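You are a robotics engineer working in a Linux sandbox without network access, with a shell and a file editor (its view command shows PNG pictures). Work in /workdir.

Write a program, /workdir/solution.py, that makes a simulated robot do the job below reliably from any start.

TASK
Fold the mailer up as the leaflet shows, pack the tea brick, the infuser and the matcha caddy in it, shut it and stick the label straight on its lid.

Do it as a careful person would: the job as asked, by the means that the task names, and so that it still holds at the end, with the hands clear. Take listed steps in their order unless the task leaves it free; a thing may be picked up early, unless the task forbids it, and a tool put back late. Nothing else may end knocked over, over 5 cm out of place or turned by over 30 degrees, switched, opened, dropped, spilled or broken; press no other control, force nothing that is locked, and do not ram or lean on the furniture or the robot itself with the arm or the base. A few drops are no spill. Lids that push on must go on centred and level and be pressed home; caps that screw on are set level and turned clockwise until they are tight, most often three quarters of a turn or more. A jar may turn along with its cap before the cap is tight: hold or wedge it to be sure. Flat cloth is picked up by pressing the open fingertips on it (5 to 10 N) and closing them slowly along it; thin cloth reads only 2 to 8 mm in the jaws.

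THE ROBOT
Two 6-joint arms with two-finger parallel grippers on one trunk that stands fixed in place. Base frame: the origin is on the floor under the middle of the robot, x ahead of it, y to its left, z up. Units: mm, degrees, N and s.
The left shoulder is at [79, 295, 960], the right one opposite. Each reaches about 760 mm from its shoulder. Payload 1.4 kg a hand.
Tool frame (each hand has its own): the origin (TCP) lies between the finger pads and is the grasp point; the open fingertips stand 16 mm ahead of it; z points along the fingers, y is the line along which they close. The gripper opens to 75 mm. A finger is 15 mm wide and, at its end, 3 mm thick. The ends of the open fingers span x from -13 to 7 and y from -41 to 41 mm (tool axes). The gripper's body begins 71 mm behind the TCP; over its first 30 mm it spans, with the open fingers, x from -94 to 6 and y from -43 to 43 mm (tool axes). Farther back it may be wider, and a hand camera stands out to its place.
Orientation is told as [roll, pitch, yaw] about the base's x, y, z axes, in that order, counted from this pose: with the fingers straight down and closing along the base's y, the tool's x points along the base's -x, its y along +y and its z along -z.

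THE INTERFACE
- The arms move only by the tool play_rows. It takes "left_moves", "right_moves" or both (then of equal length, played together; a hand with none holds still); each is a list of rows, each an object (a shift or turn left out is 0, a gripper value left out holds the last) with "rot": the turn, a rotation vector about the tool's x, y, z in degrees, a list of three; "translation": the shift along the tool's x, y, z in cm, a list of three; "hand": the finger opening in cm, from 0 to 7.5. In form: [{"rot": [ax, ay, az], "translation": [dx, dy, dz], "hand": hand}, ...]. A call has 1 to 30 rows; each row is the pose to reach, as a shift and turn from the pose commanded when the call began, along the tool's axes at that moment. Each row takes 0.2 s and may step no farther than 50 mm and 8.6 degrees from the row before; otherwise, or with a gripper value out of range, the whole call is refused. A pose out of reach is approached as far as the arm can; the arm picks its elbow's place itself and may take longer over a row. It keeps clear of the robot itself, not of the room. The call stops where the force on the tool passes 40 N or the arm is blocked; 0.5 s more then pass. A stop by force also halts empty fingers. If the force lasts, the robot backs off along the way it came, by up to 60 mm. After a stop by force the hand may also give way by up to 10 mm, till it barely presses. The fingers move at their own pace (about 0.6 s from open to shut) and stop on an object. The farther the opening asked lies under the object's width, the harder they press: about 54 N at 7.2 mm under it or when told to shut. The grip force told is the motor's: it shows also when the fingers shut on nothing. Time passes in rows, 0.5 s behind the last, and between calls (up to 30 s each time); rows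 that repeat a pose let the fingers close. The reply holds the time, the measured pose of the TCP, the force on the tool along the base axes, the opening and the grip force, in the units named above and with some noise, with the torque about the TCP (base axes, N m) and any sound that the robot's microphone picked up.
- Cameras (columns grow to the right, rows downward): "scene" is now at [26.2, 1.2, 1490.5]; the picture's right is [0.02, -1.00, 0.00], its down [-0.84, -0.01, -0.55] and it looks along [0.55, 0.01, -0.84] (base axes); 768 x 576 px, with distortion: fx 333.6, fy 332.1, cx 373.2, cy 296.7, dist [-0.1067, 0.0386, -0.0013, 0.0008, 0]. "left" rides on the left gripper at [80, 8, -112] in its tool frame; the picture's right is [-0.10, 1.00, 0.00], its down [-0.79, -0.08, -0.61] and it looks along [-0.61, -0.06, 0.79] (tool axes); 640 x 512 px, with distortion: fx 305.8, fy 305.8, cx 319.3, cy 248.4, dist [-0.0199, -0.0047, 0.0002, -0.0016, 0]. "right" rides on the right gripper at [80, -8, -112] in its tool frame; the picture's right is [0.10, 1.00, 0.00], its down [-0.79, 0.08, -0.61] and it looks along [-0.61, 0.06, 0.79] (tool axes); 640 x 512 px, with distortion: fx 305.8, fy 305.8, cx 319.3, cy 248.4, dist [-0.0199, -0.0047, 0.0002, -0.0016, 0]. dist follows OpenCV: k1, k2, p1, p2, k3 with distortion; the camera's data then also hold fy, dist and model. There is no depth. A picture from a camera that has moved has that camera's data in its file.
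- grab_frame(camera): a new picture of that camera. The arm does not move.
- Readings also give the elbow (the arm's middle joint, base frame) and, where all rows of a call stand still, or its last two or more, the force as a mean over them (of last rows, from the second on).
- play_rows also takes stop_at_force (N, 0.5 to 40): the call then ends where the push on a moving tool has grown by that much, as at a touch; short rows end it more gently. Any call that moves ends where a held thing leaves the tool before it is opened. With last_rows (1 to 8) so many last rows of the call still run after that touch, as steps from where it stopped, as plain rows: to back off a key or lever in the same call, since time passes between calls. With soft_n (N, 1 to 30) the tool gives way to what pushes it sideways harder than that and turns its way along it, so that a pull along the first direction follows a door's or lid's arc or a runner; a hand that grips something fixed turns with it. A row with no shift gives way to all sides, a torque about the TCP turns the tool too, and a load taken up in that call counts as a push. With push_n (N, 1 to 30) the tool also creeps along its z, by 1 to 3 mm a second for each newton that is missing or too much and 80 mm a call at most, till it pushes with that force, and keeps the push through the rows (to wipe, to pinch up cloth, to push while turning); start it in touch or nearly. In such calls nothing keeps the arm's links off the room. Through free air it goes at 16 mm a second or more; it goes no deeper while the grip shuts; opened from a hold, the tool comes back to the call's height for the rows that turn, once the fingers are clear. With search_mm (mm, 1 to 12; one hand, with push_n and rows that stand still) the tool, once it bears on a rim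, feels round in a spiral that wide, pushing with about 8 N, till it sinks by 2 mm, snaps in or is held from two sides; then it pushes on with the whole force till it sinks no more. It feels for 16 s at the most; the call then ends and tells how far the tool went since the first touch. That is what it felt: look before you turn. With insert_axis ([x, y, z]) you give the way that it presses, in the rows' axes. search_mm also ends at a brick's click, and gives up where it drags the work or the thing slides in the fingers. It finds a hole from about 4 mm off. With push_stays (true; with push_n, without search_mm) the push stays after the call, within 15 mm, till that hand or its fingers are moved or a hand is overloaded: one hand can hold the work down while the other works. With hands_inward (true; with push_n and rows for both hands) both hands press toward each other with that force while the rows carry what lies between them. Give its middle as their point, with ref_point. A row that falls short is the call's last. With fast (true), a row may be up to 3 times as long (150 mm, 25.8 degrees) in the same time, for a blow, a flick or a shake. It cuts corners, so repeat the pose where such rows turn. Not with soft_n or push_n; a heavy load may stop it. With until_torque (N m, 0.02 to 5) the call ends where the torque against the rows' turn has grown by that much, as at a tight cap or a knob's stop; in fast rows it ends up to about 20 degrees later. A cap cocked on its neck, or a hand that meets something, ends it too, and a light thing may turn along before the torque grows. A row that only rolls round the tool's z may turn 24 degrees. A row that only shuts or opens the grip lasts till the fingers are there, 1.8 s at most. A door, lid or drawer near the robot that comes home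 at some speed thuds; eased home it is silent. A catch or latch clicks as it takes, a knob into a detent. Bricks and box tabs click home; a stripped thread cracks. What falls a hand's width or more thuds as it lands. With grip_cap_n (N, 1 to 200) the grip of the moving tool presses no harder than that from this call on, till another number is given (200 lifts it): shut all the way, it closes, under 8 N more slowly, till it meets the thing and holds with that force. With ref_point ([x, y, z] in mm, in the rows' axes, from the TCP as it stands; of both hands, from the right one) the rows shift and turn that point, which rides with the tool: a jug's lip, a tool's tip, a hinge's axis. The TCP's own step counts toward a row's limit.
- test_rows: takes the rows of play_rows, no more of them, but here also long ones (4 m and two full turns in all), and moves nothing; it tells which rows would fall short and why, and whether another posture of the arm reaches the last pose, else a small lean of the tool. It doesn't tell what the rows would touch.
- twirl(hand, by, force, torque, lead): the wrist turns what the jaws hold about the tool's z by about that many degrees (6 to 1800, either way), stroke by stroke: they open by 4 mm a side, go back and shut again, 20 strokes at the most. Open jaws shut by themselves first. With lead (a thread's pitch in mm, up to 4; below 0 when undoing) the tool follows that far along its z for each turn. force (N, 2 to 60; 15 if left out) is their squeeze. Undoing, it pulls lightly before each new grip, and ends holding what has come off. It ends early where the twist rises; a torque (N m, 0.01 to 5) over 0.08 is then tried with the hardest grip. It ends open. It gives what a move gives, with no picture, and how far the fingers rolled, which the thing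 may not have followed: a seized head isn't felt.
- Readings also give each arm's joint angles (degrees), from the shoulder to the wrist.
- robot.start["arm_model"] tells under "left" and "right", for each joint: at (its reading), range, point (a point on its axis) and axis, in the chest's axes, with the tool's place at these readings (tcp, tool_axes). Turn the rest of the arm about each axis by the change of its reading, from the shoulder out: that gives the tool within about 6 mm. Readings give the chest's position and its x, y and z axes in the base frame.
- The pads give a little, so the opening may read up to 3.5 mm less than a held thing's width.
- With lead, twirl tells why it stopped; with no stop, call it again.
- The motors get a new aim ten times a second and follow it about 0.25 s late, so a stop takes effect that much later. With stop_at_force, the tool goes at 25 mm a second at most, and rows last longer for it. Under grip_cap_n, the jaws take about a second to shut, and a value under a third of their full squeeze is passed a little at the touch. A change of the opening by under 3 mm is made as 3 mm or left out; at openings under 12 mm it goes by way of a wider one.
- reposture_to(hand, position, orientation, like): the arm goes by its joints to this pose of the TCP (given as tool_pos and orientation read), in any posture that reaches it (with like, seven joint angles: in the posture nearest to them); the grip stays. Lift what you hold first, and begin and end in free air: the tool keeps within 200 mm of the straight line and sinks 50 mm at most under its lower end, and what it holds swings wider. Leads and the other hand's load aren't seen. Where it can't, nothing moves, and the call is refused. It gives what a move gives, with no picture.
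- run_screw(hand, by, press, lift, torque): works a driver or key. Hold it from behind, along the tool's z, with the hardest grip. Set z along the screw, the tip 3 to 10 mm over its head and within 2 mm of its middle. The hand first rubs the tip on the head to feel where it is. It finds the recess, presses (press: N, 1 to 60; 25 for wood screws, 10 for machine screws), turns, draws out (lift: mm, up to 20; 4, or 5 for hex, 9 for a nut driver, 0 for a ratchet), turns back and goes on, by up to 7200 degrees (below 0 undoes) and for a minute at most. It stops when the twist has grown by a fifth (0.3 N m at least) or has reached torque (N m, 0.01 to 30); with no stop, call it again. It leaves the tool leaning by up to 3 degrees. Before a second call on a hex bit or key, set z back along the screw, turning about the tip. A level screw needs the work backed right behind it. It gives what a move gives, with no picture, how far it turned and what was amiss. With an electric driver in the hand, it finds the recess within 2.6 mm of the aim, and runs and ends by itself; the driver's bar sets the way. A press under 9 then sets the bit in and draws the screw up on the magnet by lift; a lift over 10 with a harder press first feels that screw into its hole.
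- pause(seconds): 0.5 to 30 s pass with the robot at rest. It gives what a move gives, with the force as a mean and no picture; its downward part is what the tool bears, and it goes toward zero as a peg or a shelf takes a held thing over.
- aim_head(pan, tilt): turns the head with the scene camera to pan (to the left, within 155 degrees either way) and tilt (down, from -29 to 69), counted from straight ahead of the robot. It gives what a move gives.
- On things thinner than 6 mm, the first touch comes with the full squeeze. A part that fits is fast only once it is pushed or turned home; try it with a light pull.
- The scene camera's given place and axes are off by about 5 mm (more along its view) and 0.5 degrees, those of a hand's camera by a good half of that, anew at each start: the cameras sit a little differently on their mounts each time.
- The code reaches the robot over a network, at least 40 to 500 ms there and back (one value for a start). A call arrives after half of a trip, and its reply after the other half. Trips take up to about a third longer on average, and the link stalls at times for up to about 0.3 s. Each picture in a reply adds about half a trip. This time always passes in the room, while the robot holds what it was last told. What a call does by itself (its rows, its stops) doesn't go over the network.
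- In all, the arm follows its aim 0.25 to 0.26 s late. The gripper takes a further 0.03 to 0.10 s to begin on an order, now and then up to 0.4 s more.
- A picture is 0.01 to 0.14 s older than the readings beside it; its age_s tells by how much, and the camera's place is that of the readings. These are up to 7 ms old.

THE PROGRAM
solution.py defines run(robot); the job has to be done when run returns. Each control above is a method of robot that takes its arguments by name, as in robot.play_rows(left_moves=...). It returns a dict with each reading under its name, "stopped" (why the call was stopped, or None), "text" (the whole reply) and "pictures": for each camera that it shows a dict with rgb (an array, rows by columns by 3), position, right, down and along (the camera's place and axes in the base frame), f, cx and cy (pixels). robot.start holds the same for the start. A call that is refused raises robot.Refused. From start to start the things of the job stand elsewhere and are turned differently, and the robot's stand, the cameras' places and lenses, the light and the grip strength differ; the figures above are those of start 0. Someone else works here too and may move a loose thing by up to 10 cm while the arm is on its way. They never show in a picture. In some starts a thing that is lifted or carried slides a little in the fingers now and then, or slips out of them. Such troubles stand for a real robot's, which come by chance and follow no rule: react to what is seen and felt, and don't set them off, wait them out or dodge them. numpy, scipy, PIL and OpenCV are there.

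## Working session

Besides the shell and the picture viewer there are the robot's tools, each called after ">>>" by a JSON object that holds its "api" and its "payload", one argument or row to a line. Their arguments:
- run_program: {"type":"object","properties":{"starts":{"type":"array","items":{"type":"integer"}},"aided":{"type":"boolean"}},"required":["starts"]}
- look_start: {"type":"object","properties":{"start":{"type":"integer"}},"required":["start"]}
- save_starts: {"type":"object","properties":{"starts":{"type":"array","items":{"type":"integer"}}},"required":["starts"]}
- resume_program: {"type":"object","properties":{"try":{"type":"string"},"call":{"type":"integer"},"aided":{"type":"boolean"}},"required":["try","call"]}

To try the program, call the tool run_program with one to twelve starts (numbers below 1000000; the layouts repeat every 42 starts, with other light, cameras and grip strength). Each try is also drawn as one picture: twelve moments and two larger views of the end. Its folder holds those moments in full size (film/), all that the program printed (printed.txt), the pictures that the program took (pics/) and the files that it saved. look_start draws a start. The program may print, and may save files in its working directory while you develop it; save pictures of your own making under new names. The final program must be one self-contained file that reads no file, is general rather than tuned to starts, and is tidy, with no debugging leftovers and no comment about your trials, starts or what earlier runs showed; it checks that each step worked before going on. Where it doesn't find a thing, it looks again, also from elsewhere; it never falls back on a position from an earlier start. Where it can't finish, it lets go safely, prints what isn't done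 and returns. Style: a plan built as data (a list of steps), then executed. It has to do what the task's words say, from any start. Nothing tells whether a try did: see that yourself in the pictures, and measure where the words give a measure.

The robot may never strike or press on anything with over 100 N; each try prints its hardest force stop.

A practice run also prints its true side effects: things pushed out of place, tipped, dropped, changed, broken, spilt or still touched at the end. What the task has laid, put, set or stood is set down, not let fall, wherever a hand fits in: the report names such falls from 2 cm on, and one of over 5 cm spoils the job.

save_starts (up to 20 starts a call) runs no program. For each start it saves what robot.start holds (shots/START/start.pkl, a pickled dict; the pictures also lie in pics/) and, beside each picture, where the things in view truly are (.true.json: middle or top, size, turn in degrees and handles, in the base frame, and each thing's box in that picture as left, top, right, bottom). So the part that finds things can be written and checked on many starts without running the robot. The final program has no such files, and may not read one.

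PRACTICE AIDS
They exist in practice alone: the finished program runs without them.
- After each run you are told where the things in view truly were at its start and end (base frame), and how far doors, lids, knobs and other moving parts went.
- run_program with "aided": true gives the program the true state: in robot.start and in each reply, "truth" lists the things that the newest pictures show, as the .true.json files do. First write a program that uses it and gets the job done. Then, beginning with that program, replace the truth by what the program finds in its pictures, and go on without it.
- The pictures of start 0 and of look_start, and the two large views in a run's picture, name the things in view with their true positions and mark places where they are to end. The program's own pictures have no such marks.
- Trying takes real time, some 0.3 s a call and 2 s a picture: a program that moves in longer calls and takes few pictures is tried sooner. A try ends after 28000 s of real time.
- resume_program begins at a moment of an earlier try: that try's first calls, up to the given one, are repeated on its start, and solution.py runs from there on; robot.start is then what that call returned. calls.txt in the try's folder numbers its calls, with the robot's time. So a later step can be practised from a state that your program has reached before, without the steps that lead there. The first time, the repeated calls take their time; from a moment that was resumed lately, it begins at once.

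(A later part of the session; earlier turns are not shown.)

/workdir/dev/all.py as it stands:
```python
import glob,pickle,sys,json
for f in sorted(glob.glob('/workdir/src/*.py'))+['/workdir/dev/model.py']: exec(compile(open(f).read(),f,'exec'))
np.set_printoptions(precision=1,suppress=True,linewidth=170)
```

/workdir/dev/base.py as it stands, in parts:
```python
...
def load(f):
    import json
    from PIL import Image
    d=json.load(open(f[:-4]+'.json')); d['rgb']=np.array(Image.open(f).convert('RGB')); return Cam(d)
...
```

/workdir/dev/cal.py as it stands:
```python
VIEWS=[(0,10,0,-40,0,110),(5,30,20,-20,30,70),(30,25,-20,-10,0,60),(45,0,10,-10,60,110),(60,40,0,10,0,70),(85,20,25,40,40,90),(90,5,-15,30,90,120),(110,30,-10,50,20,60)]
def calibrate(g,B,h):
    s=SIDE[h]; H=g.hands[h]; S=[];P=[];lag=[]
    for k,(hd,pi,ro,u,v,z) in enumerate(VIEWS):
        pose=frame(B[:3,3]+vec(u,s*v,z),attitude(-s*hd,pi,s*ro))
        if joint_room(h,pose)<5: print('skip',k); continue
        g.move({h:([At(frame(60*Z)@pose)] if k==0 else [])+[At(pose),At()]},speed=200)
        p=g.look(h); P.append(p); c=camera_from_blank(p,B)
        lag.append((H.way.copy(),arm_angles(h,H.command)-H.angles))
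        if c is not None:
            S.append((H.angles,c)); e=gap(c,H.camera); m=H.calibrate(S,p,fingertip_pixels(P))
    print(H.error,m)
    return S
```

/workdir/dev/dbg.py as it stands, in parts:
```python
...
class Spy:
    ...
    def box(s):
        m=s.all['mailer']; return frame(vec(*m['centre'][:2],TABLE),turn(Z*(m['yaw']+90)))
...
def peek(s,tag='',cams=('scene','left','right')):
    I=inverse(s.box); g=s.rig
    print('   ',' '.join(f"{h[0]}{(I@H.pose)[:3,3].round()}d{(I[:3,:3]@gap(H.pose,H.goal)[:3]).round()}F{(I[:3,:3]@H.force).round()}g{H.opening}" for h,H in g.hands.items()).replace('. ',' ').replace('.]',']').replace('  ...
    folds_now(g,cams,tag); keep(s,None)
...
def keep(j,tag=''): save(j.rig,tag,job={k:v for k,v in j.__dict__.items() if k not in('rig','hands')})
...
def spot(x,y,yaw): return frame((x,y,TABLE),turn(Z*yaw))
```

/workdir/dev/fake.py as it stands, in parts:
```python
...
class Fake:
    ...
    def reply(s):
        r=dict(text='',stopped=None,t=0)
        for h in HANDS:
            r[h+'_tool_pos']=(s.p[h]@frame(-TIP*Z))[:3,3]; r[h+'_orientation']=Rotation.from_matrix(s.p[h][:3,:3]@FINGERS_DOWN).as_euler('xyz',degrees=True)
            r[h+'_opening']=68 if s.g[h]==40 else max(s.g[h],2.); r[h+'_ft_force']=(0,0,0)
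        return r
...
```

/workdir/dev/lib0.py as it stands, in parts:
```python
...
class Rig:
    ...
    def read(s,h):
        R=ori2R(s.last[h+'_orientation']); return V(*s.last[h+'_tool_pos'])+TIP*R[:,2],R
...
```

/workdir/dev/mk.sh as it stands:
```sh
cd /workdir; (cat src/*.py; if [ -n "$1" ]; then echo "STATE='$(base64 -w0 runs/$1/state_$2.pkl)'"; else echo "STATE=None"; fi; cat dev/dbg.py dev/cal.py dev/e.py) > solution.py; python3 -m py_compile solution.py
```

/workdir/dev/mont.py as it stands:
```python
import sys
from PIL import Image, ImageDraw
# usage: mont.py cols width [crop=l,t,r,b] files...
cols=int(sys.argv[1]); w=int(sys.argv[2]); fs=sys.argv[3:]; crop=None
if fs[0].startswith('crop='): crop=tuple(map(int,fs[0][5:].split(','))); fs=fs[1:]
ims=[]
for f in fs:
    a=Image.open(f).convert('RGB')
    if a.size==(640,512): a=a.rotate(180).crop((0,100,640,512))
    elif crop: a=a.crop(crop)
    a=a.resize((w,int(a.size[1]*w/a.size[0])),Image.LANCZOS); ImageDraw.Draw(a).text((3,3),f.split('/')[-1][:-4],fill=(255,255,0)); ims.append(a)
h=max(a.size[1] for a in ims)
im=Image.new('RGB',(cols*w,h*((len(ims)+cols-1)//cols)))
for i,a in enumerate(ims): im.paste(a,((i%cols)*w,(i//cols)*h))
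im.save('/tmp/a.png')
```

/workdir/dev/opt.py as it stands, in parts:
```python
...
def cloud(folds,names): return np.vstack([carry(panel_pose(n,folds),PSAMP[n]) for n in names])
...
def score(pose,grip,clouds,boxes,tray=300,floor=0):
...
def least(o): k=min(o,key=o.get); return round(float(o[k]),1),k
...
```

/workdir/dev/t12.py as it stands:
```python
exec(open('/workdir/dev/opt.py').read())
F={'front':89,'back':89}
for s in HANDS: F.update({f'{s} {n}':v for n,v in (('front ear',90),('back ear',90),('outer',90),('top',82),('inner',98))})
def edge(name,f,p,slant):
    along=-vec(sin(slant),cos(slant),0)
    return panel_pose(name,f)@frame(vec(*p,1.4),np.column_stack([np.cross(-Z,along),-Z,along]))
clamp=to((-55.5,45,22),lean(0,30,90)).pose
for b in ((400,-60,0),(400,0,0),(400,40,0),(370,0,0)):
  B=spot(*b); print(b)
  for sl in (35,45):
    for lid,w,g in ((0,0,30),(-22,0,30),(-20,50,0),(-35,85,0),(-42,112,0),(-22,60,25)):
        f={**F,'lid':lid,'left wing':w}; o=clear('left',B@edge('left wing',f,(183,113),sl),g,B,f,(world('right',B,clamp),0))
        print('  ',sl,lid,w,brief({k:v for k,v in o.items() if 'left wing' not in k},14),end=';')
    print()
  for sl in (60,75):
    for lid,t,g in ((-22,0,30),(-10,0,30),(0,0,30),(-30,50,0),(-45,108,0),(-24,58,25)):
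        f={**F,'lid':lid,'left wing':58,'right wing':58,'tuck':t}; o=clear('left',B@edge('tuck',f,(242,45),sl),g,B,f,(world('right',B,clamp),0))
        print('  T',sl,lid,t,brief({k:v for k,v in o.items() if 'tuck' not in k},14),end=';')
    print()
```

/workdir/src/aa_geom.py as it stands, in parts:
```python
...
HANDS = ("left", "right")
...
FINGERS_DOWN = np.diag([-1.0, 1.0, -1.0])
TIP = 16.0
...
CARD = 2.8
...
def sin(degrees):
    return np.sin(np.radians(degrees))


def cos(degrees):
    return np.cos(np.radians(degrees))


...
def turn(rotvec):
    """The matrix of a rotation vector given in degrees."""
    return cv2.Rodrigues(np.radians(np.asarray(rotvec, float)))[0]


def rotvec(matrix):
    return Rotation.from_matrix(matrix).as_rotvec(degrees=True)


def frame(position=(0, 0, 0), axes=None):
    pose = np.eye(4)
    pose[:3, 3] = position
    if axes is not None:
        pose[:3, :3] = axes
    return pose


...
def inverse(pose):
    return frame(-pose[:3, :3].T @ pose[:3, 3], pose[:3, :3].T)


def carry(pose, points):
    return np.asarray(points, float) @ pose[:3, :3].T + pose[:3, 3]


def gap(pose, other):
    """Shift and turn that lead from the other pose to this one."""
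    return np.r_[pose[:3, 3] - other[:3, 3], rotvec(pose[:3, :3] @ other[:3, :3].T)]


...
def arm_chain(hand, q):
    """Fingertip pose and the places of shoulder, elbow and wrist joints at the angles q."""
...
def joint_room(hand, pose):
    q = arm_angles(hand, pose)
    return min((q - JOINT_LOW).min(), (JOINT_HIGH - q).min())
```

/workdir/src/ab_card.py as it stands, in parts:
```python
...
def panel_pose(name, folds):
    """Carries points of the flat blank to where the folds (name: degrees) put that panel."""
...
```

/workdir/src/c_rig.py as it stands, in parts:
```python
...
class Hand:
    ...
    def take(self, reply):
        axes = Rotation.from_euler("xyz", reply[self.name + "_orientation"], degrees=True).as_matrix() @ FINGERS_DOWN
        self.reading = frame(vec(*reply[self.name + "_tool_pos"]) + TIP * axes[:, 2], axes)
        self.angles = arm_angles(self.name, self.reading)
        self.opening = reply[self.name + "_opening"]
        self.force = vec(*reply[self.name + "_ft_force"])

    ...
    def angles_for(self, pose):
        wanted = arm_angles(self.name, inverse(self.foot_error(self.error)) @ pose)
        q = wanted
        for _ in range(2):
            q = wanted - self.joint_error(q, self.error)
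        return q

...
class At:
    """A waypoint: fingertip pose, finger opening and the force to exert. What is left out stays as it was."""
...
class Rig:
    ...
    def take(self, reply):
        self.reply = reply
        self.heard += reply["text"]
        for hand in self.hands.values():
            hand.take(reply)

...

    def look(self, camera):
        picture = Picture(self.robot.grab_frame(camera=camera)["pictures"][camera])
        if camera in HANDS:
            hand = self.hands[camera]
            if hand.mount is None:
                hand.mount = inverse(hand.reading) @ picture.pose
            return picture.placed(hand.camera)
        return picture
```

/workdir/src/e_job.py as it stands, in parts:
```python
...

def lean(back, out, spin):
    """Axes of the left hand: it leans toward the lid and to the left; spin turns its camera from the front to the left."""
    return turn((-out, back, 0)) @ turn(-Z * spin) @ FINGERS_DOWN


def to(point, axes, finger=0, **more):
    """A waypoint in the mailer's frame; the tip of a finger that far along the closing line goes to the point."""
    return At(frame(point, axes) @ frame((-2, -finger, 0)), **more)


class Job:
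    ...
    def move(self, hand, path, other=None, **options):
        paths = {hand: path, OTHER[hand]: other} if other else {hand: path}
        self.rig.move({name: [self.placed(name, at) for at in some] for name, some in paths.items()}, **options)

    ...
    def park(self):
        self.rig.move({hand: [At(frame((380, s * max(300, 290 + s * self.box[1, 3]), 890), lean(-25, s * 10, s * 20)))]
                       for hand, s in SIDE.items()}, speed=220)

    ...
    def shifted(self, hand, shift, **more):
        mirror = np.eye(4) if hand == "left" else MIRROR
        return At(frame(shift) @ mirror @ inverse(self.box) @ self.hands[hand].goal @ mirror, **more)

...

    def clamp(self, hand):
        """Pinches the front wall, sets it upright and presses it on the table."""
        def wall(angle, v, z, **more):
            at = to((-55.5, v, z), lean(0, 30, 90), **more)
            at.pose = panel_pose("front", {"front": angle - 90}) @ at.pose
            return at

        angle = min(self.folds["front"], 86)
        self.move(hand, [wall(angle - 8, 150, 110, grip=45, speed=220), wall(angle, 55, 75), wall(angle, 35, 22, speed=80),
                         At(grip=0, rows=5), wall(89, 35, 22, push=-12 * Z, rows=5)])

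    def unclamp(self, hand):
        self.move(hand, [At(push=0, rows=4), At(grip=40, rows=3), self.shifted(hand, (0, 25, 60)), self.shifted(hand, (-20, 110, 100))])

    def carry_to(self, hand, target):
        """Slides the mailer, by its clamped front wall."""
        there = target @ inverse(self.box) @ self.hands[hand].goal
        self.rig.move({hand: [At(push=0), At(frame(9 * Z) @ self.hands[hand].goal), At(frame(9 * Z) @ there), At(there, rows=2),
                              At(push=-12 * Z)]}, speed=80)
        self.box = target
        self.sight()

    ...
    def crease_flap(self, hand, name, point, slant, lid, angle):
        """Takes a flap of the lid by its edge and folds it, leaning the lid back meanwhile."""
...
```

```bash
cd /workdir && cat runs/053_start1/log.txt | head -32; sed -n 128,146p runs/053_start1/calls.txt | cut -c1-200; python3 - <<'E'
exec(open('/workdir/dev/all.py').read())
for n in (131,133,135,138,140,144,146,148,151):
    S=pickle.load(open(f'runs/053_start1/state_{n}.pkl','rb')); H=S['hands']['left']
    d=inverse(H['command']@frame(-TIP*Z))@H['reading']@frame(-TIP*Z); print(n,d[:3,3],rotvec(d[:3,:3]),gap(H['reading'],H['command']))
E
```

```text
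120 sight f=89 b=92 lfe=-13 rfe=-13 rbe=-36 (397, -35, 742, 2, 0)
    l[35 57 15]d[ 2 -2 3]F[-2 3 2]g0.0 r[-57 -36 20]d[-5 -3 -3]F[ 1 -1 13]g2.2
123 ear f=89 b=86 lfe=-13 lbe=153 lw=9 rfe=-13 (397, -35, 741, 2, 0)
    l[-48 58 21]d[-1 3 -2]F[-2 2 2]g21.1 r[-57 -36 20]d[-4 -3 -3]F[ 0 -1 13]g2.2
127 ear f=89 b=86 lfe=153 lbe=88 rfe=-13 (398, -35, 741, 2, 0)
    l[-20 226 20]d[-2 -1 -0]F[1 1 4]g0.0 r[-54 -34 64]d[-1 -1 -1]F[ 0 1 -3]g2.2
131 lifted f=70 b=86 lfe=88 rfe=-13 rbe=-35 (395, -35, 766, 2, 19)
    l[-20 196 20]d[-1 2 -1]F[ 1 1 -4]g0.0 r[-56 -36 20]d[-3 -3 -3]F[-1 -1 14]g2.2
133 under f=90 b=86 lfe=88 lbe=88 lo=9 lt=6 li=5 rfe=-13 (399, -35, 742, 2, 0)
    l[-5 81 25]d[ 3 -4 4]F[-5 4 4]g31.5 r[-56 -36 20]d[-3 -3 -3]F[-1 -2 16]g2.2
135 rolled f=89 b=86 lfe=89 lbe=90 lo=89 lt=98 li=50 lw=9 rfe=-13 (399, -36, 741, 2, 0)
   NOTE 137 ["left hand out of reach, approached as far as the arm can: row 1 (row 1: the arm can't take that pose from this posture; short by 0.0 mm and 3.0 degrees)"]
138 loose [89.2, 86.2, 90.2, 74.7, 105.5] tab [86.9  2.3] hand [-4.5 88.2 25.5] [ 0.9 -0.5  0.1] 9.4 8.7
   NOTE 139 ['heard: click, click']
140 slid [89.2, 88.0, 89.6, 82.0, 98.4] tab [87.   1.5] hand [-5.4 88.8 12.1] [-2.   0.2 15. ] 9.4 9.6
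144 free [89.4, 88.0, 89.5, 81.8, 97.4] tab [85.8  1.5] hand [-15.   94.3  74.3] [ 0.8 -0.5 -2.7] 0.0 37.2
146 pressed [89.4, 88.1, 90.4, 81.9, 97.3] tab [85.8  1.4] hand [-9.5 89.3 56.8] [-2.4  2.  17. ] 0.0 37.1
148 done [89.4, 88.2, 89.5, 81.9, 97.2] tab [85.7  1.5] hand [-13.9 103.   90.6] [ 2.7 -4.2 -1.7] 0.0 37.3
151 locate f=89 b=88 lt=82 lw=9 rfe=-13 rbe=-30 (399, -36, 741, 2, 0)
SAVED 151 left t=266 real=275
155 sight f=89 b=88 lfe=90 lbe=90 lo=90 lt=82 li=97 lw=9 rfe=-13 (396, 62, 742, -1, 1)
    l[-57 33 21]d[-6 0 -2]F[-5 1 22]g2.0 r[ 36 -58 13]d[3 1 2]F[-1 -3 2]g0.0
158 ear f=89 b=88 lo=90 lt=82 li=97 rfe=-13 rbe=155 (397, 62, 742, -1, 1)
    l[-57 32 21]d[-5 0 -2]F[-4 1 21]g2.0 r[-47 -60 20]d[-0 -5 -3]F[-4 -4 2]g21.1
162 ear f=89 b=88 lbe=90 lo=90 lt=82 li=97 rfe=152 rbe=90 (397, 62, 742, -1, 1)
    l[-55 32 62]d[-3 -0 -3]F[-0 0 -3]g2.0 r[ -22 -227  18]d[-3 0 -3]F[-3 -3 4]g0.0
166 lifted f=89 b=88 lo=90 lt=82 li=97 rfe=88 (397, 62, 779, -1, 1)
    l[-55 32 21]d[-4 -1 -2]F[ 0 1 21]g2.0 r[ -20 -196  19]d[-2 -3 -2]F[ 2 -2 -3]g0.0
168 under f=89 b=89 lo=90 lt=82 li=97 rfe=88 rbe=90 ro=9 rt=5 ri=4 (400, 62, 743, -1, 1)
    l[-55 32 21]d[-3 -1 -2]F[-1 0 20]g2.0 r[ -5 -81 24]d[4 4 3]F[-4 -4 3]g31.5
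170 rolled f=89 b=89 lo=90 lt=82 li=97 rfe=89 rbe=89 ro=89 rt=98 ri=52 (400, 62, 742, -1, 1)
   NOTE 172 ["right hand out of reach, approached as far as the arm can: row 1 (row 1: the arm can't take that pose from this posture; short by 0.0 mm and 3.0 degrees)"]
128 227.8 s play_rows
129 231.8 s play_rows
130 233.7 s play_rows
131 233.8 s grab_frame
132 236.5 s play_rows
133 236.7 s grab_frame
134 242.0 s play_rows
135 242.1 s grab_frame
136 244.2 s play_rows
137 246.0 s play_rows
138 246.1 s grab_frame
139 249.2 s play_rows
140 249.3 s grab_frame
141 250.6 s play_rows
142 251.6 s play_rows
143 253.7 s play_rows
144 254.0 s grab_frame
145 256.7 s play_rows
146 256.8 s grab_frame
131 [-4.6 -3.7 -0.7] [ 0.4 -0.4  0.4] [ 3.6 -0.1  4.9 -0.1 -0.6 -0.1]
133 [ 1.2  5.9 -0.3] [-0.9  0.1 -0.2] [-1.1  3.7 -5.   0.7  0.6  0.4]
135 [-12.6 -16.3  -7.3] [ 3.6 -1.5 -1.9] [  8.8 -16.5  13.1  -4.   -1.8  -0. ]
138 [-13.4  -9.4  -7.2] [ 2.1 -1.7 -1.4] [ 9.2 -9.2 13.3 -2.5 -1.8  0.3]
140 [-50.4 -32.  -23.5] [  7.4 -10.7  -3.4] [ 43.  -33.9  39.8  -7.6 -11.1   0.1]
144 [6.2 9.8 2.4] [ 1.3 -0.7 -0.8] [-4.4  8.7 -6.  -1.5 -0.8  0.1]
146 [-49.6 -30.4 -31.6] [  8.7 -10.7  -4.6] [ 40.4 -33.7  45.8  -9.3 -11.1   0.9]
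148 [-0.6  1.   2. ] [ 2.3 -1.9 -1.3] [ 1.9  0.4 -1.2 -2.5 -2.   0.2]
151 [14.1  3.4  6.3] [ 1.2 -2.3 -1.2] [ -6.8   5.4 -12.4  -2.3  -1.7   0.5]
```

```bash
cd /workdir && python3 - <<'E'
s=open('src/c_rig.py').read()
s=s.replace('''    def look(self, camera):''','''    def swing(self, name, pose):
        """Goes through free air by the joints. That also tells the commanded pose anew."""
        hand = self.hands[name]
        q = hand.angles_for(pose)
        hand.way = np.clip(hand.way + (q - hand.aim) / 0.15, -1, 1)
        command = arm_chain(name, q + hand.lag * hand.way)[0]
        euler = Rotation.from_matrix(command[:3, :3] @ FINGERS_DOWN).as_euler("xyz", degrees=True)
        self.take(self.robot.reposture_to(hand=name, position=carry(command, -TIP * Z).tolist(), orientation=euler.tolist(),
                                          like=np.insert(q, 2, 0).tolist()))
        hand.aim, hand.command, hand.push = q, command, np.zeros(3)

    def look(self, camera):''')
open('src/c_rig.py','w').write(s)
E
cat > dev/e.py <<'E'
def go(j):
    g=j.rig
    def err(h): H=j.hands[h]; print(g.robot.n,g.reply['t'],h,H.way,H.angles-H.aim,gap(H.pose,H.goal))
    for h in HANDS:
        err(h); g.swing(h,j.hands[h].goal); err(h)
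    keep(j)
    g.swing('left',frame((450,330,850),turn(Z*80)@lean(-25,0,0))); err('left')
    g.swing('left',frame((400,250,850),turn(Z*-80)@lean(-25,0,0))); err('left')
    j.park(); err('left')
E
sh dev/mk.sh 054_start1 224
```

```text
(no output)
```

>>> {"api": "resume_program", "payload": {
  "try": "054_start1",
  "call": 224,
  "aided": true
}}

```text
start 1: the program ran to its end; ended at 431 s after 5 calls; force stops 0; side effects: none; picture: runs/055_start1/film.png
truly, at the start (base frame, mm): mailer middle [392.0, -33.0, 741.0], turned -89.0 degrees; tea brick middle [466.0, 345.0, 755.0], turned -75.0 degrees; mailer inside top [396.0, -33.0, 743.0], turned -89.0 degrees; infuser middle [546.0, 365.0, 757.0], turned -79.0 degrees; matcha caddy middle [386.0, 338.0, 757.0], turned -79.0 degrees; label middle [458.0, -340.0, 815.0], turned -92.0 degrees; label feeder middle [498.0, -341.0, 777.0], turned -92.0 degrees; mailer right inner wall middle [396.0, -215.0, 741.0], turned to 0.0 degrees (shut 90.0, open 0.0); mailer right wall top middle [395.0, -185.0, 741.0], turned to 0.0 degrees (shut 90.0, open 0.0); order tray middle [470.0, 349.0, 744.0], turned -79.0 degrees; mailer right front ear middle [313.0, -149.0, 741.0], turned to -0.0 degrees (shut 90.0, open 0.0); mailer right outer wall middle [395.0, -154.0, 741.0], turned to -0.0 degrees (shut 90.0, open 0.0); mailer right back ear middle [476.0, -146.0, 741.0], turned to 0.0 degrees (shut 90.0, open 0.0); mailer front wall middle [309.0, -35.0, 741.0], turned to 0.0 degrees (shut 90.0, open 0.0)
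truly, at the end (base frame, mm): mailer middle [397.0, 29.0, 741.0], turned -89.0 degrees; tea brick middle [466.0, 345.0, 755.0], turned -75.0 degrees; mailer inside top [401.0, 29.0, 743.0], turned -89.0 degrees; infuser middle [546.0, 365.0, 757.0], turned -79.0 degrees; matcha caddy middle [386.0, 338.0, 757.0], turned -79.0 degrees; label middle [458.0, -340.0, 815.0], turned -92.0 degrees; label feeder middle [498.0, -341.0, 777.0], turned -92.0 degrees; order tray middle [470.0, 349.0, 744.0], turned -79.0 degrees; mailer left lid wing middle [453.0, 123.0, 854.0], turned to 58.5 degrees (shut 90.0, open 0.0); mailer left wall top middle [395.0, 119.0, 797.0], turned to 82.0 degrees (shut 90.0, open 0.0); mailer left outer wall middle [395.0, 123.0, 769.0], turned to 89.5 degrees (shut 90.0, open 0.0); mailer left inner wall middle [395.0, 116.0, 770.0], turned to 97.2 degrees (shut 90.0, open 0.0); mailer left back ear middle [427.0, 120.0, 768.0], turned to 89.5 degrees (shut 90.0, open 0.0); mailer right lid wing middle [456.0, -63.0, 854.0], turned to 56.4 degrees (shut 90.0, open 0.0); mailer right wall top middle [398.0, -61.0, 797.0], turned to 81.2 degrees (shut 90.0, open 0.0); mailer right outer wall middle [398.0, -64.0, 769.0], turned to 89.5 degrees (shut 90.0, open 0.0)
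truly, parts that move: mailer right inner wall turns from 90 (shut) to 0 (open) degrees: 0 at the start, 0 to 98 on the way, 97.9 at the end; mailer right wall top turns from 90 (shut) to 0 (open) degrees: 0 at the start, 0 to 81.2 on the way, 81.2 at the end; mailer right front ear turns from 90 (shut) to 0 (open) degrees: -0 at the start, -0 to -0 on the way, -0 at the end; mailer right outer wall turns from 90 (shut) to 0 (open) degrees: -0 at the start, -0 to 89.5 on the way, 89.5 at the end; mailer right back ear turns from 90 (shut) to 0 (open) degrees: 0 at the start, 0 to 89.5 on the way, 89.5 at the end; mailer front wall turns from 90 (shut) to 0 (open) degrees: 0 at the start, 0 to 89.4 on the way, 88.7 at the end; mailer left lid wing turns from 90 (shut) to 0 (open) degrees: 8.8 at the start, 8.8 to 107.1 on the way, 58.5 at the end; mailer left wall top turns from 90 (shut) to 0 (open) degrees: 82 at the start, 82 to 82 on the way, 82 at the end
```

```bash
cd /workdir && sh dev/l
```

```text
== runs/055_start1
224 423.2 left [ 1.  1. -1.  1.  1. -1.] [ 2.9 -0.4  4.3 -4.5 -3.7  1.2] [ -4.7   3.  -13.8  -2.8  -1.4   0.3]
225 424.1 left [ 1.  1. -1.  1.  1. -1.] [ 0.6  0.2  0.4 -0.5  0.   0. ] [-0.8  3.1 -2.8 -0.   0.1  0.6]
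225 424.1 right [-1.   1.  -1.  -0.6 -1.   1. ] [-2.8 -1.   5.1 -5.1  3.1 -0.8] [ -6.4  -5.2 -14.4   2.4  -1.4  -0.8]
226 425.0 right [-1.   1.  -1.  -0.6 -1.   1. ] [-0.6  0.4  0.2 -0.8 -0.1  0. ] [ 1.5 -3.8 -2.4 -0.1 -0.1 -0.6]
SAVED 226  t=425 real=3
227 426.5 left [-1.  1. -1.  1.  1. -1.] [ 0.1 -0.2  0.2 -0.  -0.2  0.2] [-0.9 -0.   0.  -0.2  0.1 -0.1]
228 428.4 left [-1. -1.  1. -1. -1.  1.] [-0.1  0.  -0.   0.2  0.2 -0.1] [-0.5  0.3 -0.1  0.2  0.2  0.1]
229 430.9 left [ 1. -1.  1. -1.  1. -1.] [ 0.1  0.1 -0.3  0.2 -0.1  0. ] [ 0.7  0.5  1.1 -0.  -0.   0.1]
```

```bash
cd /workdir && python3 - <<'E'
s=open('dev/t12.py').read().split("for b in")[0]
exec(s)
F.update({'lid':-17,'tuck':57,'left wing':58,'right wing':58})
C=dict(walls=(cloud(F,['front','back','left top','right top','left inner','right inner']),5),lid=(cloud(F,['lid','tuck','left wing','right wing']),0))
for name,p,g in (('brick',(2,-49,10),52),('inf',(-8,-3,11),50),('cad',(0,55,11),55),('cad',(0,45,11),60)):
  for spin in ((0,) if name=='brick' else (60,75,90)):
    print(name,p,spin,[(pitch,least(score(to(p,turn(-Z*spin)@turn(-X*(7 if name=='brick' else 0))@lean(-pitch,0,0)).pose,g,C,[(400,20,0)],floor=-50))) for pitch in (15,20,25,30)])
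E
```

```text
brick (2, -49, 10) 0 [(15, (-17.5, 'lid/wrist')), (20, (-0.3, 'lid/wrist')), (25, (6.0, 'walls/fb')), (30, (5.4, 'walls/fb'))]
inf (-8, -3, 11) 60 [(15, (-9.9, 'lid/wrist')), (20, (-1.2, 'lid/wrist')), (25, (7.4, 'lid/wrist')), (30, (6.2, 'walls/fb'))]
inf (-8, -3, 11) 75 [(15, (-11.3, 'lid/wrist')), (20, (-7.0, 'lid/wrist')), (25, (-2.6, 'lid/wrist')), (30, (1.4, 'lid/wrist'))]
inf (-8, -3, 11) 90 [(15, (-13.0, 'lid/wrist')), (20, (-13.5, 'lid/wrist')), (25, (-13.6, 'lid/wrist')), (30, (-14.7, 'lid/wrist'))]
cad (0, 55, 11) 60 [(15, (-20.4, 'lid/wrist')), (20, (-12.1, 'lid/wrist')), (25, (-3.8, 'walls/fa')), (30, (-4.1, 'walls/fa'))]
cad (0, 55, 11) 75 [(15, (-22.2, 'lid/wrist')), (20, (-18.1, 'lid/wrist')), (25, (-12.7, 'lid/wrist')), (30, (-3.4, 'lid/wrist'))]
cad (0, 55, 11) 90 [(15, (-24.2, 'lid/wrist')), (20, (-24.8, 'lid/wrist')), (25, (-23.5, 'lid/wrist')), (30, (-17.2, 'lid/wrist'))]
cad (0, 45, 11) 60 [(15, (-20.1, 'lid/wrist')), (20, (-11.6, 'lid/wrist')), (25, (-3.2, 'lid/wrist')), (30, (-0.3, 'walls/fa'))]
cad (0, 45, 11) 75 [(15, (-21.8, 'lid/wrist')), (20, (-17.5, 'lid/wrist')), (25, (-12.9, 'lid/wrist')), (30, (-7.2, 'lid/wrist'))]
cad (0, 45, 11) 90 [(15, (-23.9, 'lid/wrist')), (20, (-24.1, 'lid/wrist')), (25, (-23.5, 'lid/wrist')), (30, (-21.4, 'lid/wrist'))]
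```

```bash
cd /workdir && python3 - <<'E'
s=open('dev/t12.py').read().split("for b in")[0]
exec(s)
F.update({'lid':-13,'tuck':0,'left wing':58,'right wing':58})
C=dict(walls=(cloud(F,['front','back','left top','right top','left inner','right inner']),5),lid=(cloud(F,['lid','tuck','left wing','right wing']),0))
for name,p,g in (('brick',(2,-49,10),52),('inf',(-8,-3,11),50),('cad',(0,55,11),55),('cad',(0,45,11),60)):
  for spin in ((0,) if name=='brick' else (60,75,82,90)):
    print(name,p,spin,[(pitch,least(score(to(p,turn(-Z*spin)@turn(-X*(7 if name=='brick' else 0))@lean(-pitch,0,0)).pose,g,C,[(400,20,0)],floor=-50))) for pitch in (15,20,25,30)])
E
```

```text
brick (2, -49, 10) 0 [(15, (-2.2, 'lid/slide')), (20, (2.1, 'lid/slide')), (25, (6.0, 'walls/fb')), (30, (5.4, 'walls/fb'))]
inf (-8, -3, 11) 60 [(15, (1.5, 'lid/slide')), (20, (4.5, 'lid/slide')), (25, (8.0, 'lid/slide')), (30, (6.2, 'walls/fb'))]
inf (-8, -3, 11) 75 [(15, (10.0, 'lid/slide')), (20, (10.2, 'walls/fb')), (25, (6.4, 'walls/fb')), (30, (4.0, 'walls/fb'))]
inf (-8, -3, 11) 82 [(15, (11.4, 'walls/fb')), (20, (8.5, 'walls/fb')), (25, (7.7, 'walls/fb')), (30, (6.6, 'walls/fb'))]
inf (-8, -3, 11) 90 [(15, (11.0, 'walls/fb')), (20, (10.6, 'walls/fb')), (25, (10.1, 'walls/fb')), (30, (9.5, 'walls/fb'))]
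cad (0, 55, 11) 60 [(15, (-5.9, 'lid/slide')), (20, (-1.0, 'walls/fa')), (25, (-3.8, 'walls/fa')), (30, (-4.1, 'walls/fa'))]
cad (0, 55, 11) 75 [(15, (1.8, 'lid/slide')), (20, (-0.0, 'lid/body')), (25, (-3.3, 'lid/slide')), (30, (-3.5, 'lid/slide'))]
cad (0, 55, 11) 82 [(15, (4.7, 'lid/slide')), (20, (2.2, 'lid/body')), (25, (-3.1, 'lid/body')), (30, (-5.5, 'lid/slide'))]
cad (0, 55, 11) 90 [(15, (7.0, 'lid/wrist')), (20, (2.3, 'lid/body')), (25, (-2.1, 'lid/body')), (30, (-7.2, 'lid/body'))]
cad (0, 45, 11) 60 [(15, (-6.9, 'lid/slide')), (20, (-1.9, 'lid/slide')), (25, (1.4, 'lid/slide')), (30, (-0.3, 'walls/fa'))]
cad (0, 45, 11) 75 [(15, (0.7, 'lid/fa')), (20, (2.8, 'lid/slide')), (25, (1.4, 'lid/slide')), (30, (-2.5, 'lid/slide'))]
cad (0, 45, 11) 82 [(15, (4.7, 'lid/slide')), (20, (6.4, 'lid/slide')), (25, (1.6, 'lid/slide')), (30, (-3.2, 'lid/body'))]
cad (0, 45, 11) 90 [(15, (7.2, 'lid/wrist')), (20, (6.8, 'lid/wrist')), (25, (3.9, 'lid/body')), (30, (-2.3, 'lid/body'))]
```

```bash
cd /workdir && cat >> src/e_job.py <<'E'

    def lean_lid(self, hand):
        def lid(angle, **more):
            return to(carry(panel_pose("lid", {"back": 89, "lid": angle}), (190, 55, CARD + 2)), lean(-45, 20, 0), **more)

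        self.move(hand, [lid(25, grip=0), lid(0), lid(-40, push=(1.5, 0, -1), speed=80), At(rows=10), lid(-10, push=0), lid(20)])

    def pack(self, name):
        width, spin, roll, way = GOODS[name]
        place = self.find(name)
        grasp = max((place @ frame(axes=turn(Z * heading)) @ to((0, 0, 7), lean(-25, 0, 0)).pose
                     for heading in range(0, 360, 180 if name == "tea brick" else 10)), key=lambda pose: joint_room("left", pose))
        self.rig.move({"left": [At(grip=75)]})
        self.rig.swing("left", frame(100 * Z) @ grasp)
        self.rig.move({"left": [At(frame(35 * Z) @ grasp), At(grasp, speed=70)]})
        self.rig.move({"left": [At(grip=width - 8)]})
        self.peek('gripped', ('left',))
        self.rig.move({"left": [At(frame(90 * Z) @ grasp)]})
        path = [to(point, turn(-Z * spin) @ turn(-X * roll) @ lean(-25, 0, 0)) for point in way]
        self.rig.swing("left", self.box @ frame((-10, 130 - way[0][1], 25)) @ path[0].pose)
        self.move("left", path[:1])
        self.peek('over', ('left',))
        self.move("left", path[1:], speed=60)
        self.peek('down', ('left',))
        self.move("left", [At(grip=width + 6)])
        self.move("left", [self.shifted("left", (-5, 8, 70), speed=80), self.shifted("left", (-20, 100, 100))])
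E
python3 - <<'E'
s=open('/workdir/src/e_job.py').read()
s=s.replace('''

def lean(back''','''
GOODS = {"tea brick": (46, 0, 7, [(0, -30, 75), (2, -36, 18), (2, -48, 16), (2, -49, 11)]),
         "infuser": (44, 90, 0, [(-4, 20, 75), (-6, 14, 15), (-7, -2, 13), (-7, -2, 9)]),
         "matcha caddy": (55, 90, 0, [(0, 42, 75), (0, 46, 42), (1, 56, 34), (1, 56, 14), (2, 46, 13), (2, 46, 9)])}


def lean(back''',1)
open('/workdir/src/e_job.py','w').write(s)
E
cat >> dev/dbg.py <<'E'
def _find(s,name):
    s.rig.look('scene'); t=s.rig.robot.all[name]; return frame((*t['centre'][:2],t['foot_top_z'][0]),turn(Z*t['yaw']))
Job.find=_find
def goods(j):
    I=inverse(j.rig.robot.box()); print([(carry(I,t['centre']).round(),t['yaw'],t['tilt']) for t in map(j.rig.robot.all.get,GOODS)])
E
cat > dev/e.py <<'E'
def go(j):
    g=j.rig
    for h in HANDS: g.swing(h,j.hands[h].goal)
    j.clamp('left'); j.carry_to('left',spot(400,25,0))
    j.lean_lid('right'); j.unclamp('left'); j.locate(); keep(j)
    for n in GOODS:
        j.pack(n); j.locate(); goods(j)
    for h in HANDS: g.swing(h,j.hands[h].goal)
    keep(j,'packed'); j.peek()
E
sh dev/mk.sh 053_start1 186
```

```text
(no output)
```

>>> {"api": "resume_program", "payload": {
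  "try": "053_start1",
  "call": 186,
  "aided": true
}}

```text
start 1: the program ran to its end; ended at 426 s after 63 calls; force stops 0; side effects: none; picture: runs/056_start1/film.png
truly, at the start (base frame, mm): mailer middle [392.0, -33.0, 741.0], turned -89.0 degrees; tea brick middle [466.0, 345.0, 755.0], turned -75.0 degrees; mailer inside top [396.0, -33.0, 743.0], turned -89.0 degrees; infuser middle [546.0, 365.0, 757.0], turned -79.0 degrees; matcha caddy middle [386.0, 338.0, 757.0], turned -79.0 degrees; label middle [458.0, -340.0, 815.0], turned -92.0 degrees; label feeder middle [498.0, -341.0, 777.0], turned -92.0 degrees; mailer right inner wall middle [396.0, -215.0, 741.0], turned to 0.0 degrees (shut 90.0, open 0.0); mailer right wall top middle [395.0, -185.0, 741.0], turned to 0.0 degrees (shut 90.0, open 0.0); order tray middle [470.0, 349.0, 744.0], turned -79.0 degrees; mailer right front ear middle [313.0, -149.0, 741.0], turned to -0.0 degrees (shut 90.0, open 0.0); mailer right outer wall middle [395.0, -154.0, 741.0], turned to -0.0 degrees (shut 90.0, open 0.0); mailer right back ear middle [476.0, -146.0, 741.0], turned to 0.0 degrees (shut 90.0, open 0.0); mailer front wall middle [309.0, -35.0, 741.0], turned to 0.0 degrees (shut 90.0, open 0.0)
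truly, at the end (base frame, mm): mailer middle [395.0, 30.0, 741.0], turned -89.0 degrees; tea brick middle [408.0, -17.0, 752.0], turned 2.0 degrees; mailer inside top [399.0, 30.0, 743.0], turned -89.0 degrees; infuser middle [387.0, 28.0, 754.0], turned 180.0 degrees; matcha caddy middle [393.0, 84.0, 754.0], turned 123.0 degrees; label middle [458.0, -340.0, 815.0], turned -92.0 degrees; label feeder middle [498.0, -341.0, 777.0], turned -92.0 degrees; order tray middle [470.0, 349.0, 744.0], turned -79.0 degrees; mailer left lid wing middle [461.0, 134.0, 850.0], turned to 8.8 degrees (shut 90.0, open 0.0); mailer left wall top middle [393.0, 121.0, 797.0], turned to 82.0 degrees (shut 90.0, open 0.0); mailer left outer wall middle [393.0, 124.0, 769.0], turned to 89.5 degrees (shut 90.0, open 0.0); mailer left inner wall middle [393.0, 117.0, 770.0], turned to 97.2 degrees (shut 90.0, open 0.0); mailer left back ear middle [425.0, 121.0, 768.0], turned to 89.5 degrees (shut 90.0, open 0.0); mailer right lid wing middle [468.0, -70.0, 850.0], turned to 0.0 degrees (shut 90.0, open 0.0); mailer right wall top middle [397.0, -60.0, 797.0], turned to 81.2 degrees (shut 90.0, open 0.0); mailer right outer wall middle [397.0, -63.0, 769.0], turned to 89.5 degrees (shut 90.0, open 0.0)
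truly, parts that move: mailer right inner wall turns from 90 (shut) to 0 (open) degrees: 0 at the start, 0 to 98 on the way, 98 at the end; mailer right wall top turns from 90 (shut) to 0 (open) degrees: 0 at the start, 0 to 81.2 on the way, 81.2 at the end; mailer right front ear turns from 90 (shut) to 0 (open) degrees: -0 at the start, -0 to 89.5 on the way, 89.5 at the end; mailer right outer wall turns from 90 (shut) to 0 (open) degrees: -0 at the start, -0 to 89.6 on the way, 89.5 at the end; mailer right back ear turns from 90 (shut) to 0 (open) degrees: 0 at the start, 0 to 89.5 on the way, 89.5 at the end; mailer front wall turns from 90 (shut) to 0 (open) degrees: 0 at the start, 0 to 90.2 on the way, 90 at the end; mailer left lid wing turns from 90 (shut) to 0 (open) degrees: 8.8 at the start, 8.8 to 8.8 on the way, 8.8 at the end; mailer left wall top turns from 90 (shut) to 0 (open) degrees: 82 at the start, 82 to 82 on the way, 82 at the end
```

```bash
cd /workdir && sh dev/l
```

```text
== runs/056_start1
192 sight f=90 b=89 lbe=90 lo=90 lt=82 li=97 lw=9 rt=81 ri=98 (396, 28, 742, 1, 0)
196 locate b=89 l=-15 lbe=90 lo=90 lt=82 li=97 lw=9 ro=90 rt=81 (396, 27, 741, 1, 0)
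SAVED 196  t=366 real=54
    l[ 73 315 11]d[-3 -0 -3]F[-1 -1 2]g45.2 r[ -23 -330 149]d[-2 -4 -1]F[-3 2 -1]g0.0
202 gripped b=89 l=-15 lbe=90 lo=90 lt=82 li=97 lw=9 ro=90 rt=81 (396, 27, 741, 1, 0)
    l[ -1 -26 73]d[-3 4 -3]F[-4 4 0]g45.2 r[ -23 -331 149]d[-1 -4 -1]F[-2 2 -2]g0.0
206 over f=90 b=89 l=-15 lt=82 li=97 rfe=90 ro=90 rt=81 ri=98 (396, 27, 741, 1, 0)
    l[ 2 -48 11]d[-2 1 -1]F[-1 2 0]g45.2 r[ -23 -331 149]d[-1 -4 -1]F[-3 1 -1]g0.0
208 down f=90 b=89 l=-15 lo=90 li=97 rfe=90 ro=90 rt=81 ri=98 (396, 27, 741, 1, 0)
212 locate b=89 l=-15 lbe=90 lo=90 lt=82 li=97 lw=9 ro=90 rt=81 (395, 26, 741, 2, 0)
[(array([ 12., -47.,  12.]), 3.0, 0), (array([163., 334.,  17.]), -79.0, 0), (array([  2., 312.,  17.]), -79.0, 0)]
    l[163 334 12]d[-2 1 -1]F[ 0 -0 2]g42.7 r[ -27 -330 150]d[-1 -4 -0]F[-3 1 -1]g0.0
218 gripped b=89 l=-15 lbe=90 lo=90 lt=82 lw=9 ro=90 rt=81 ri=98 (395, 26, 741, 2, 0)
    l[-4 20 72]d[-0 1 -4]F[-4 3 -1]g42.7 r[ -27 -330 150]d[-1 -4 -0]F[-1 1 -0]g0.0
222 over f=90 b=89 l=-15 lbe=90 lo=90 lt=82 li=97 lw=9 rt=81 ri=98 (395, 26, 741, 2, 0)
    l[-8 -3 9]d[-1 1 -1]F[1 1 2]g42.7 r[ -27 -330 150]d[-1 -4 -0]F[-1 1 -0]g0.0
224 down f=90 b=89 l=-15 lbe=90 lo=90 lt=82 li=97 ro=90 rt=81 ri=98 (395, 26, 741, 2, 0)
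228 locate b=89 l=-15 lbe=90 lo=90 lt=82 li=97 lw=9 ro=90 rt=81 (395, 26, 741, 2, 0)
[(array([ 12., -47.,  12.]), 3.0, 0), (array([-9., -3., 14.]), -180.0, 0), (array([  2., 312.,  17.]), -79.0, 0)]
    l[ -0 313 12]d[-3 -0 -2]F[1 0 4]g53.4 r[ -27 -330 150]d[-0 -5 0]F[-2 1 -1]g0.0
234 gripped b=89 l=-15 lbe=90 lo=90 lt=82 li=97 lw=9 ro=90 rt=81 (395, 26, 741, 2, 0)
    l[-1 42 73]d[-1 2 -3]F[-5 4 -0]g53.4 r[ -27 -330 150]d[-0 -5 0]F[-1 1 -1]g0.0
238 over f=90 b=89 l=-15 lbe=90 lo=90 lt=82 li=97 lw=9 rt=81 (395, 26, 741, 2, 0)
    l[-1 48 9]d[-3 4 -0]F[-3 3 5]g53.4 r[ -27 -330 150]d[-0 -5 0]F[-1 1 1]g0.0
240 down f=90 b=89 l=-14 lbe=90 lo=90 lt=82 li=97 lw=9 rfe=90 ri=98 (395, 30, 741, 1, 0)
244 locate b=89 l=-15 lbe=90 lo=90 lt=82 li=97 lw=9 ro=90 rt=81 (395, 30, 741, 1, 0)
[(array([ 12., -47.,  12.]), 2.0, 0), (array([-8., -2., 14.]), 180.0, 0), (array([-1., 54., 14.]), 123.0, 0)]
SAVED 246 packed t=426 real=155
    l[-10 286 150]d[ 0 -0 0]F[ 1 -1 -2]g61.4 r[ -21 -332 150]d[ 0 -2 0]F[-2 -1 2]g0.0
249  b=89 l=-15 lbe=90 lo=90 lt=82 li=97 lw=9 ro=90 rt=81 (395, 30, 741, 1, 0)
```

```bash
cd /workdir && ls runs/056_start1/pics/*.png | tr '\n' ' '; python3 dev/mont.py 3 520 $(ls runs/056_start1/pics/*left.png | tail -10) $(ls runs/056_start1/pics/*scene.png | tail -1)
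```

```text
runs/056_start1/pics/233_scene.png runs/056_start1/pics/238_left.png runs/056_start1/pics/239_right.png runs/056_start1/pics/244_scene.png runs/056_start1/pics/245_scene.png runs/056_start1/pics/250_left.png runs/056_start1/pics/254_left.png runs/056_start1/pics/256_left.png runs/056_start1/pics/260_scene.png runs/056_start1/pics/261_scene.png runs/056_start1/pics/266_left.png runs/056_start1/pics/270_left.png runs/056_start1/pics/272_left.png runs/056_start1/pics/276_scene.png runs/056_start1/pics/277_scene.png runs/056_start1/pics/282_left.png runs/056_start1/pics/286_left.png runs/056_start1/pics/288_left.png runs/056_start1/pics/292_scene.png runs/056_start1/pics/295_scene.png runs/056_start1/pics/296_left.png runs/056_start1/pics/297_right.png 
```

View /tmp/a.png

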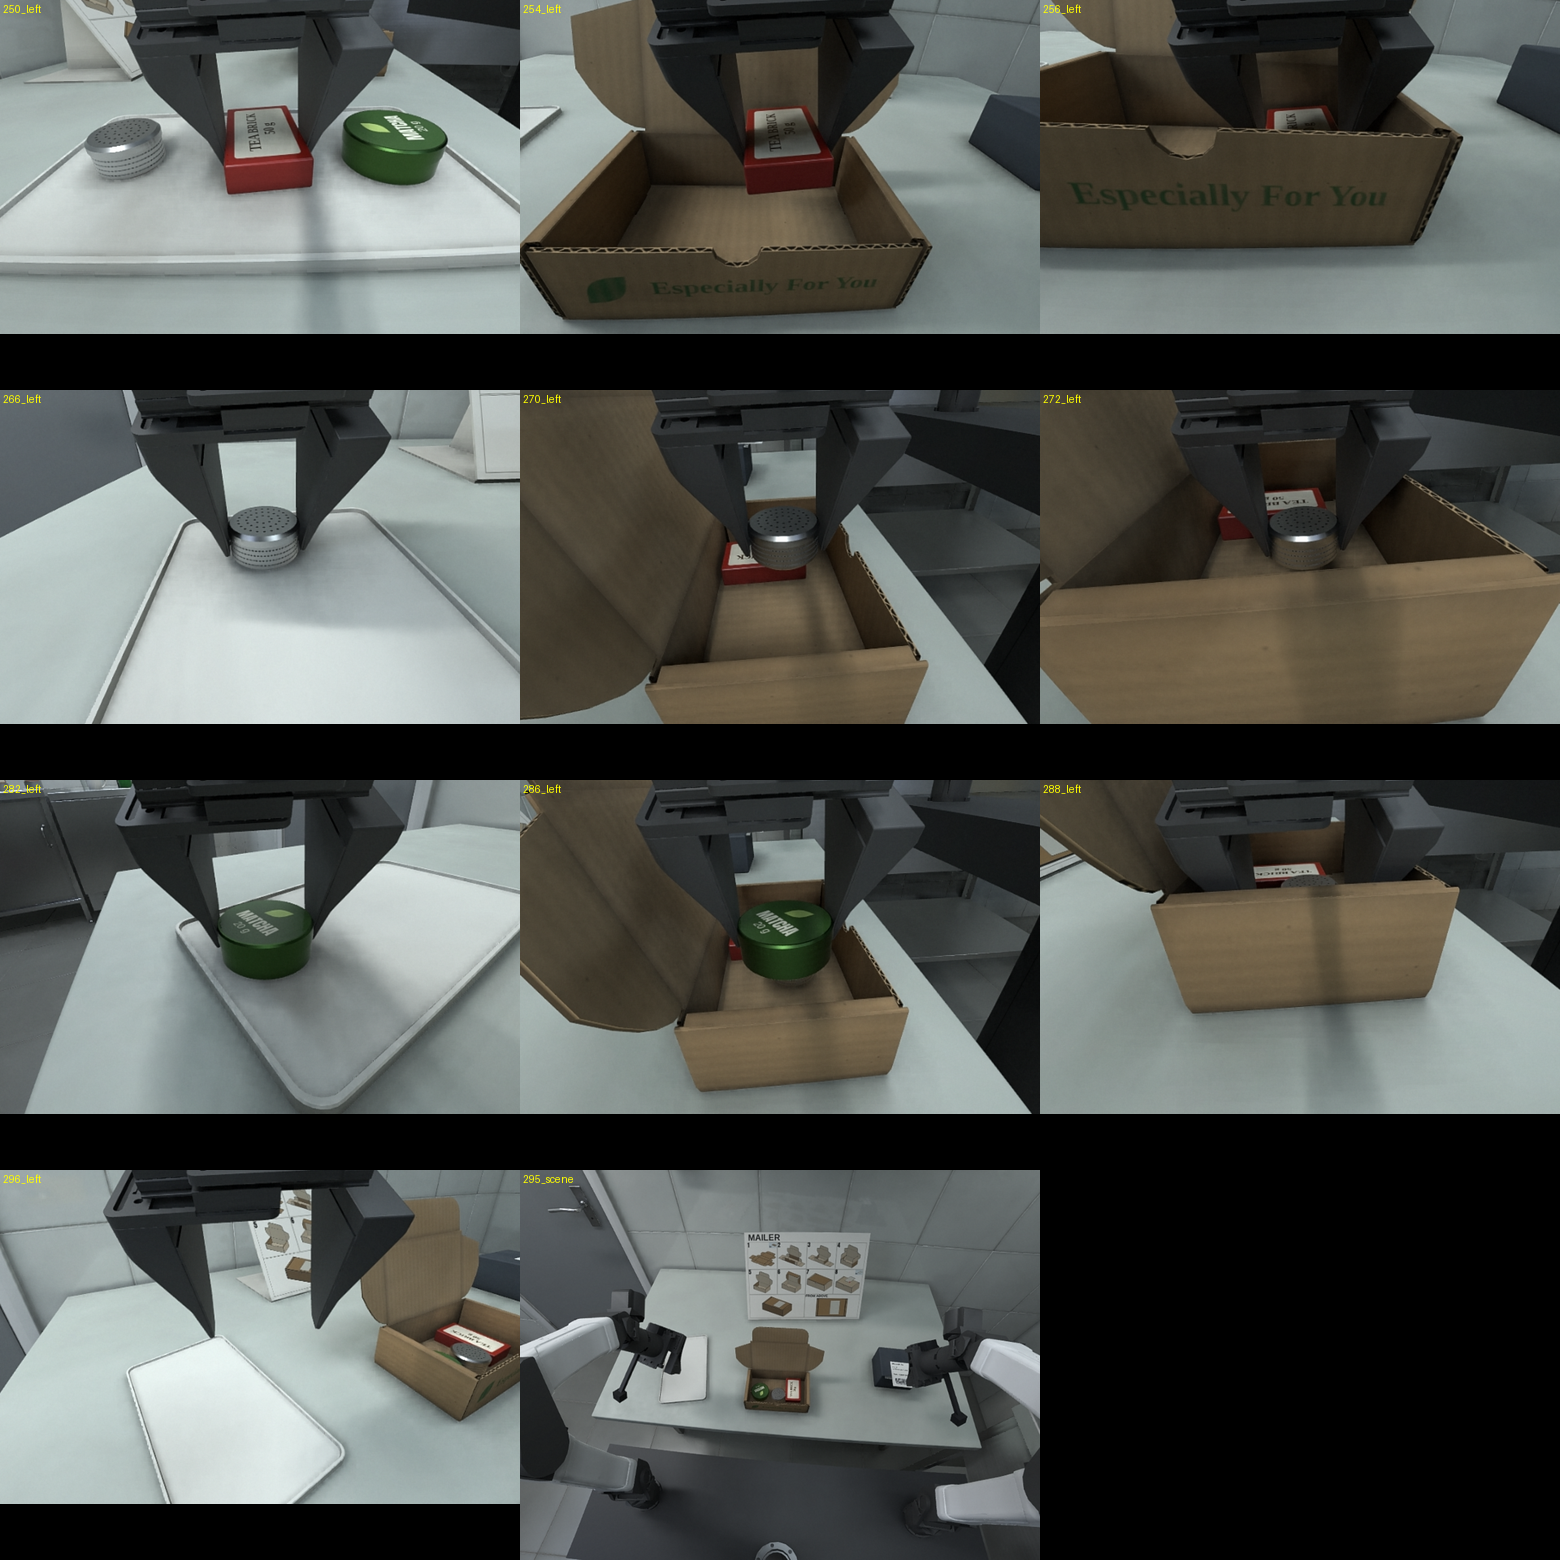

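```bash
cd /workdir && python3 - <<'E'
s=open('/workdir/src/e_job.py').read()
s=s.replace('''    def clamp(self, hand):''','''    def clamp(self, hand, z=22):''')
s=s.replace("wall(angle, 35, 22, speed=80)","wall(angle, 35, z, speed=80)").replace("wall(89, 35, 22, push","wall(89, 35, z, push")
s+='''
    def wings_in(self):
        def wing(lid, angle, force=2, **more):
            pose = panel_pose("left wing", {"back": 89, "lid": lid, "left wing": angle})
            return to(carry(pose, (189, 113, -2.5)), lean(-15, 52, 0), push=force * pose[:3, 2], **more)

        lid = self.folds["lid"]
        path = [wing(lid, 20, 0, grip=0, speed=220), wing(lid, 60, 0.5), wing(lid + 3, 97), wing(0, 99), wing(20, 99)]
        self.move("left", path, path, speed=60)
        self.peek('squeezed')
        path = [wing(40, 98), wing(60, 96), At(rows=15)]
        self.move("left", path, path, speed=60)
        self.peek('in')
        path = [wing(56, 80, 0), to((-30, 150, 110), lean(-15, 45, 0))]
        self.move("left", path, path, speed=100)

    def tuck_in(self, hand):
        def astride(lid, tuck, force, opening=30, reach=25, out=0, **more):
            pose = panel_pose("tuck", {"back": 89, "lid": lid, "tuck": tuck})
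            depth = reach * sin(tuck) + CARD / 2 * (1 - cos(tuck))
            axes = turn(-Y * (np.degrees(np.arcsin(depth / opening)) + lid - 91)) @ lean(0, 25, 90)
            return to(carry(pose, (218 + reach, 0, 0)) - out * axes[:, 2], axes, -opening / 2, grip=opening, push=-force * Z, **more)

        lid, tuck = self.folds["lid"], self.folds["tuck"]
        self.move(hand, [astride(lid, tuck, 0, out=60, speed=220), astride(lid, tuck, 0), astride(57, 80, 1), astride(59, 100, 1.5)], speed=40)
        self.peek('astride')
        self.move(hand, [astride(61, 113, 2), astride(67, 114, 2), astride(75, 110, 2.5)], speed=40)
        self.peek('entered')
        self.move(hand, [astride(75, 105, 0, out=30)])
        self.peek('free')
        axes = lean(-10, 25, 90)
        self.move(hand, [to((-38, 0, 105), axes, grip=0), to((-42, 0, 57), axes, push=-3 * Z, speed=40), At(push=-8 * Z), At(rows=20)])
        self.peek('pressed')
        self.move(hand, [At(push=0, rows=2), to((-42, 30, 110), axes)])
'''
open('/workdir/src/e_job.py','w').write(s)
E
cat > dev/e.py <<'E'
def go(j):
    g=j.rig
    j.clamp('left',33)
    j.crease_flap('right','left wing',(183,113),33,-28,112)
    j.unclamp('left'); j.locate()
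    j.clamp('right',33); j.sight()
    j.crease_flap('left','left wing',(183,113),33,-28,112); j.sight()
    j.crease_flap('left','tuck',(242,50),42,-45,108)
    j.unclamp('right'); j.locate()
    for h in HANDS: g.swing(h,j.hands[h].goal)
    keep(j,'flaps')
    j.wings_in(); j.locate(); keep(j,'wings')
    j.tuck_in('left'); j.locate(); keep(j,'shut'); j.peek()
E
sh dev/mk.sh 056_start1 246
```

```text
(no output)
```

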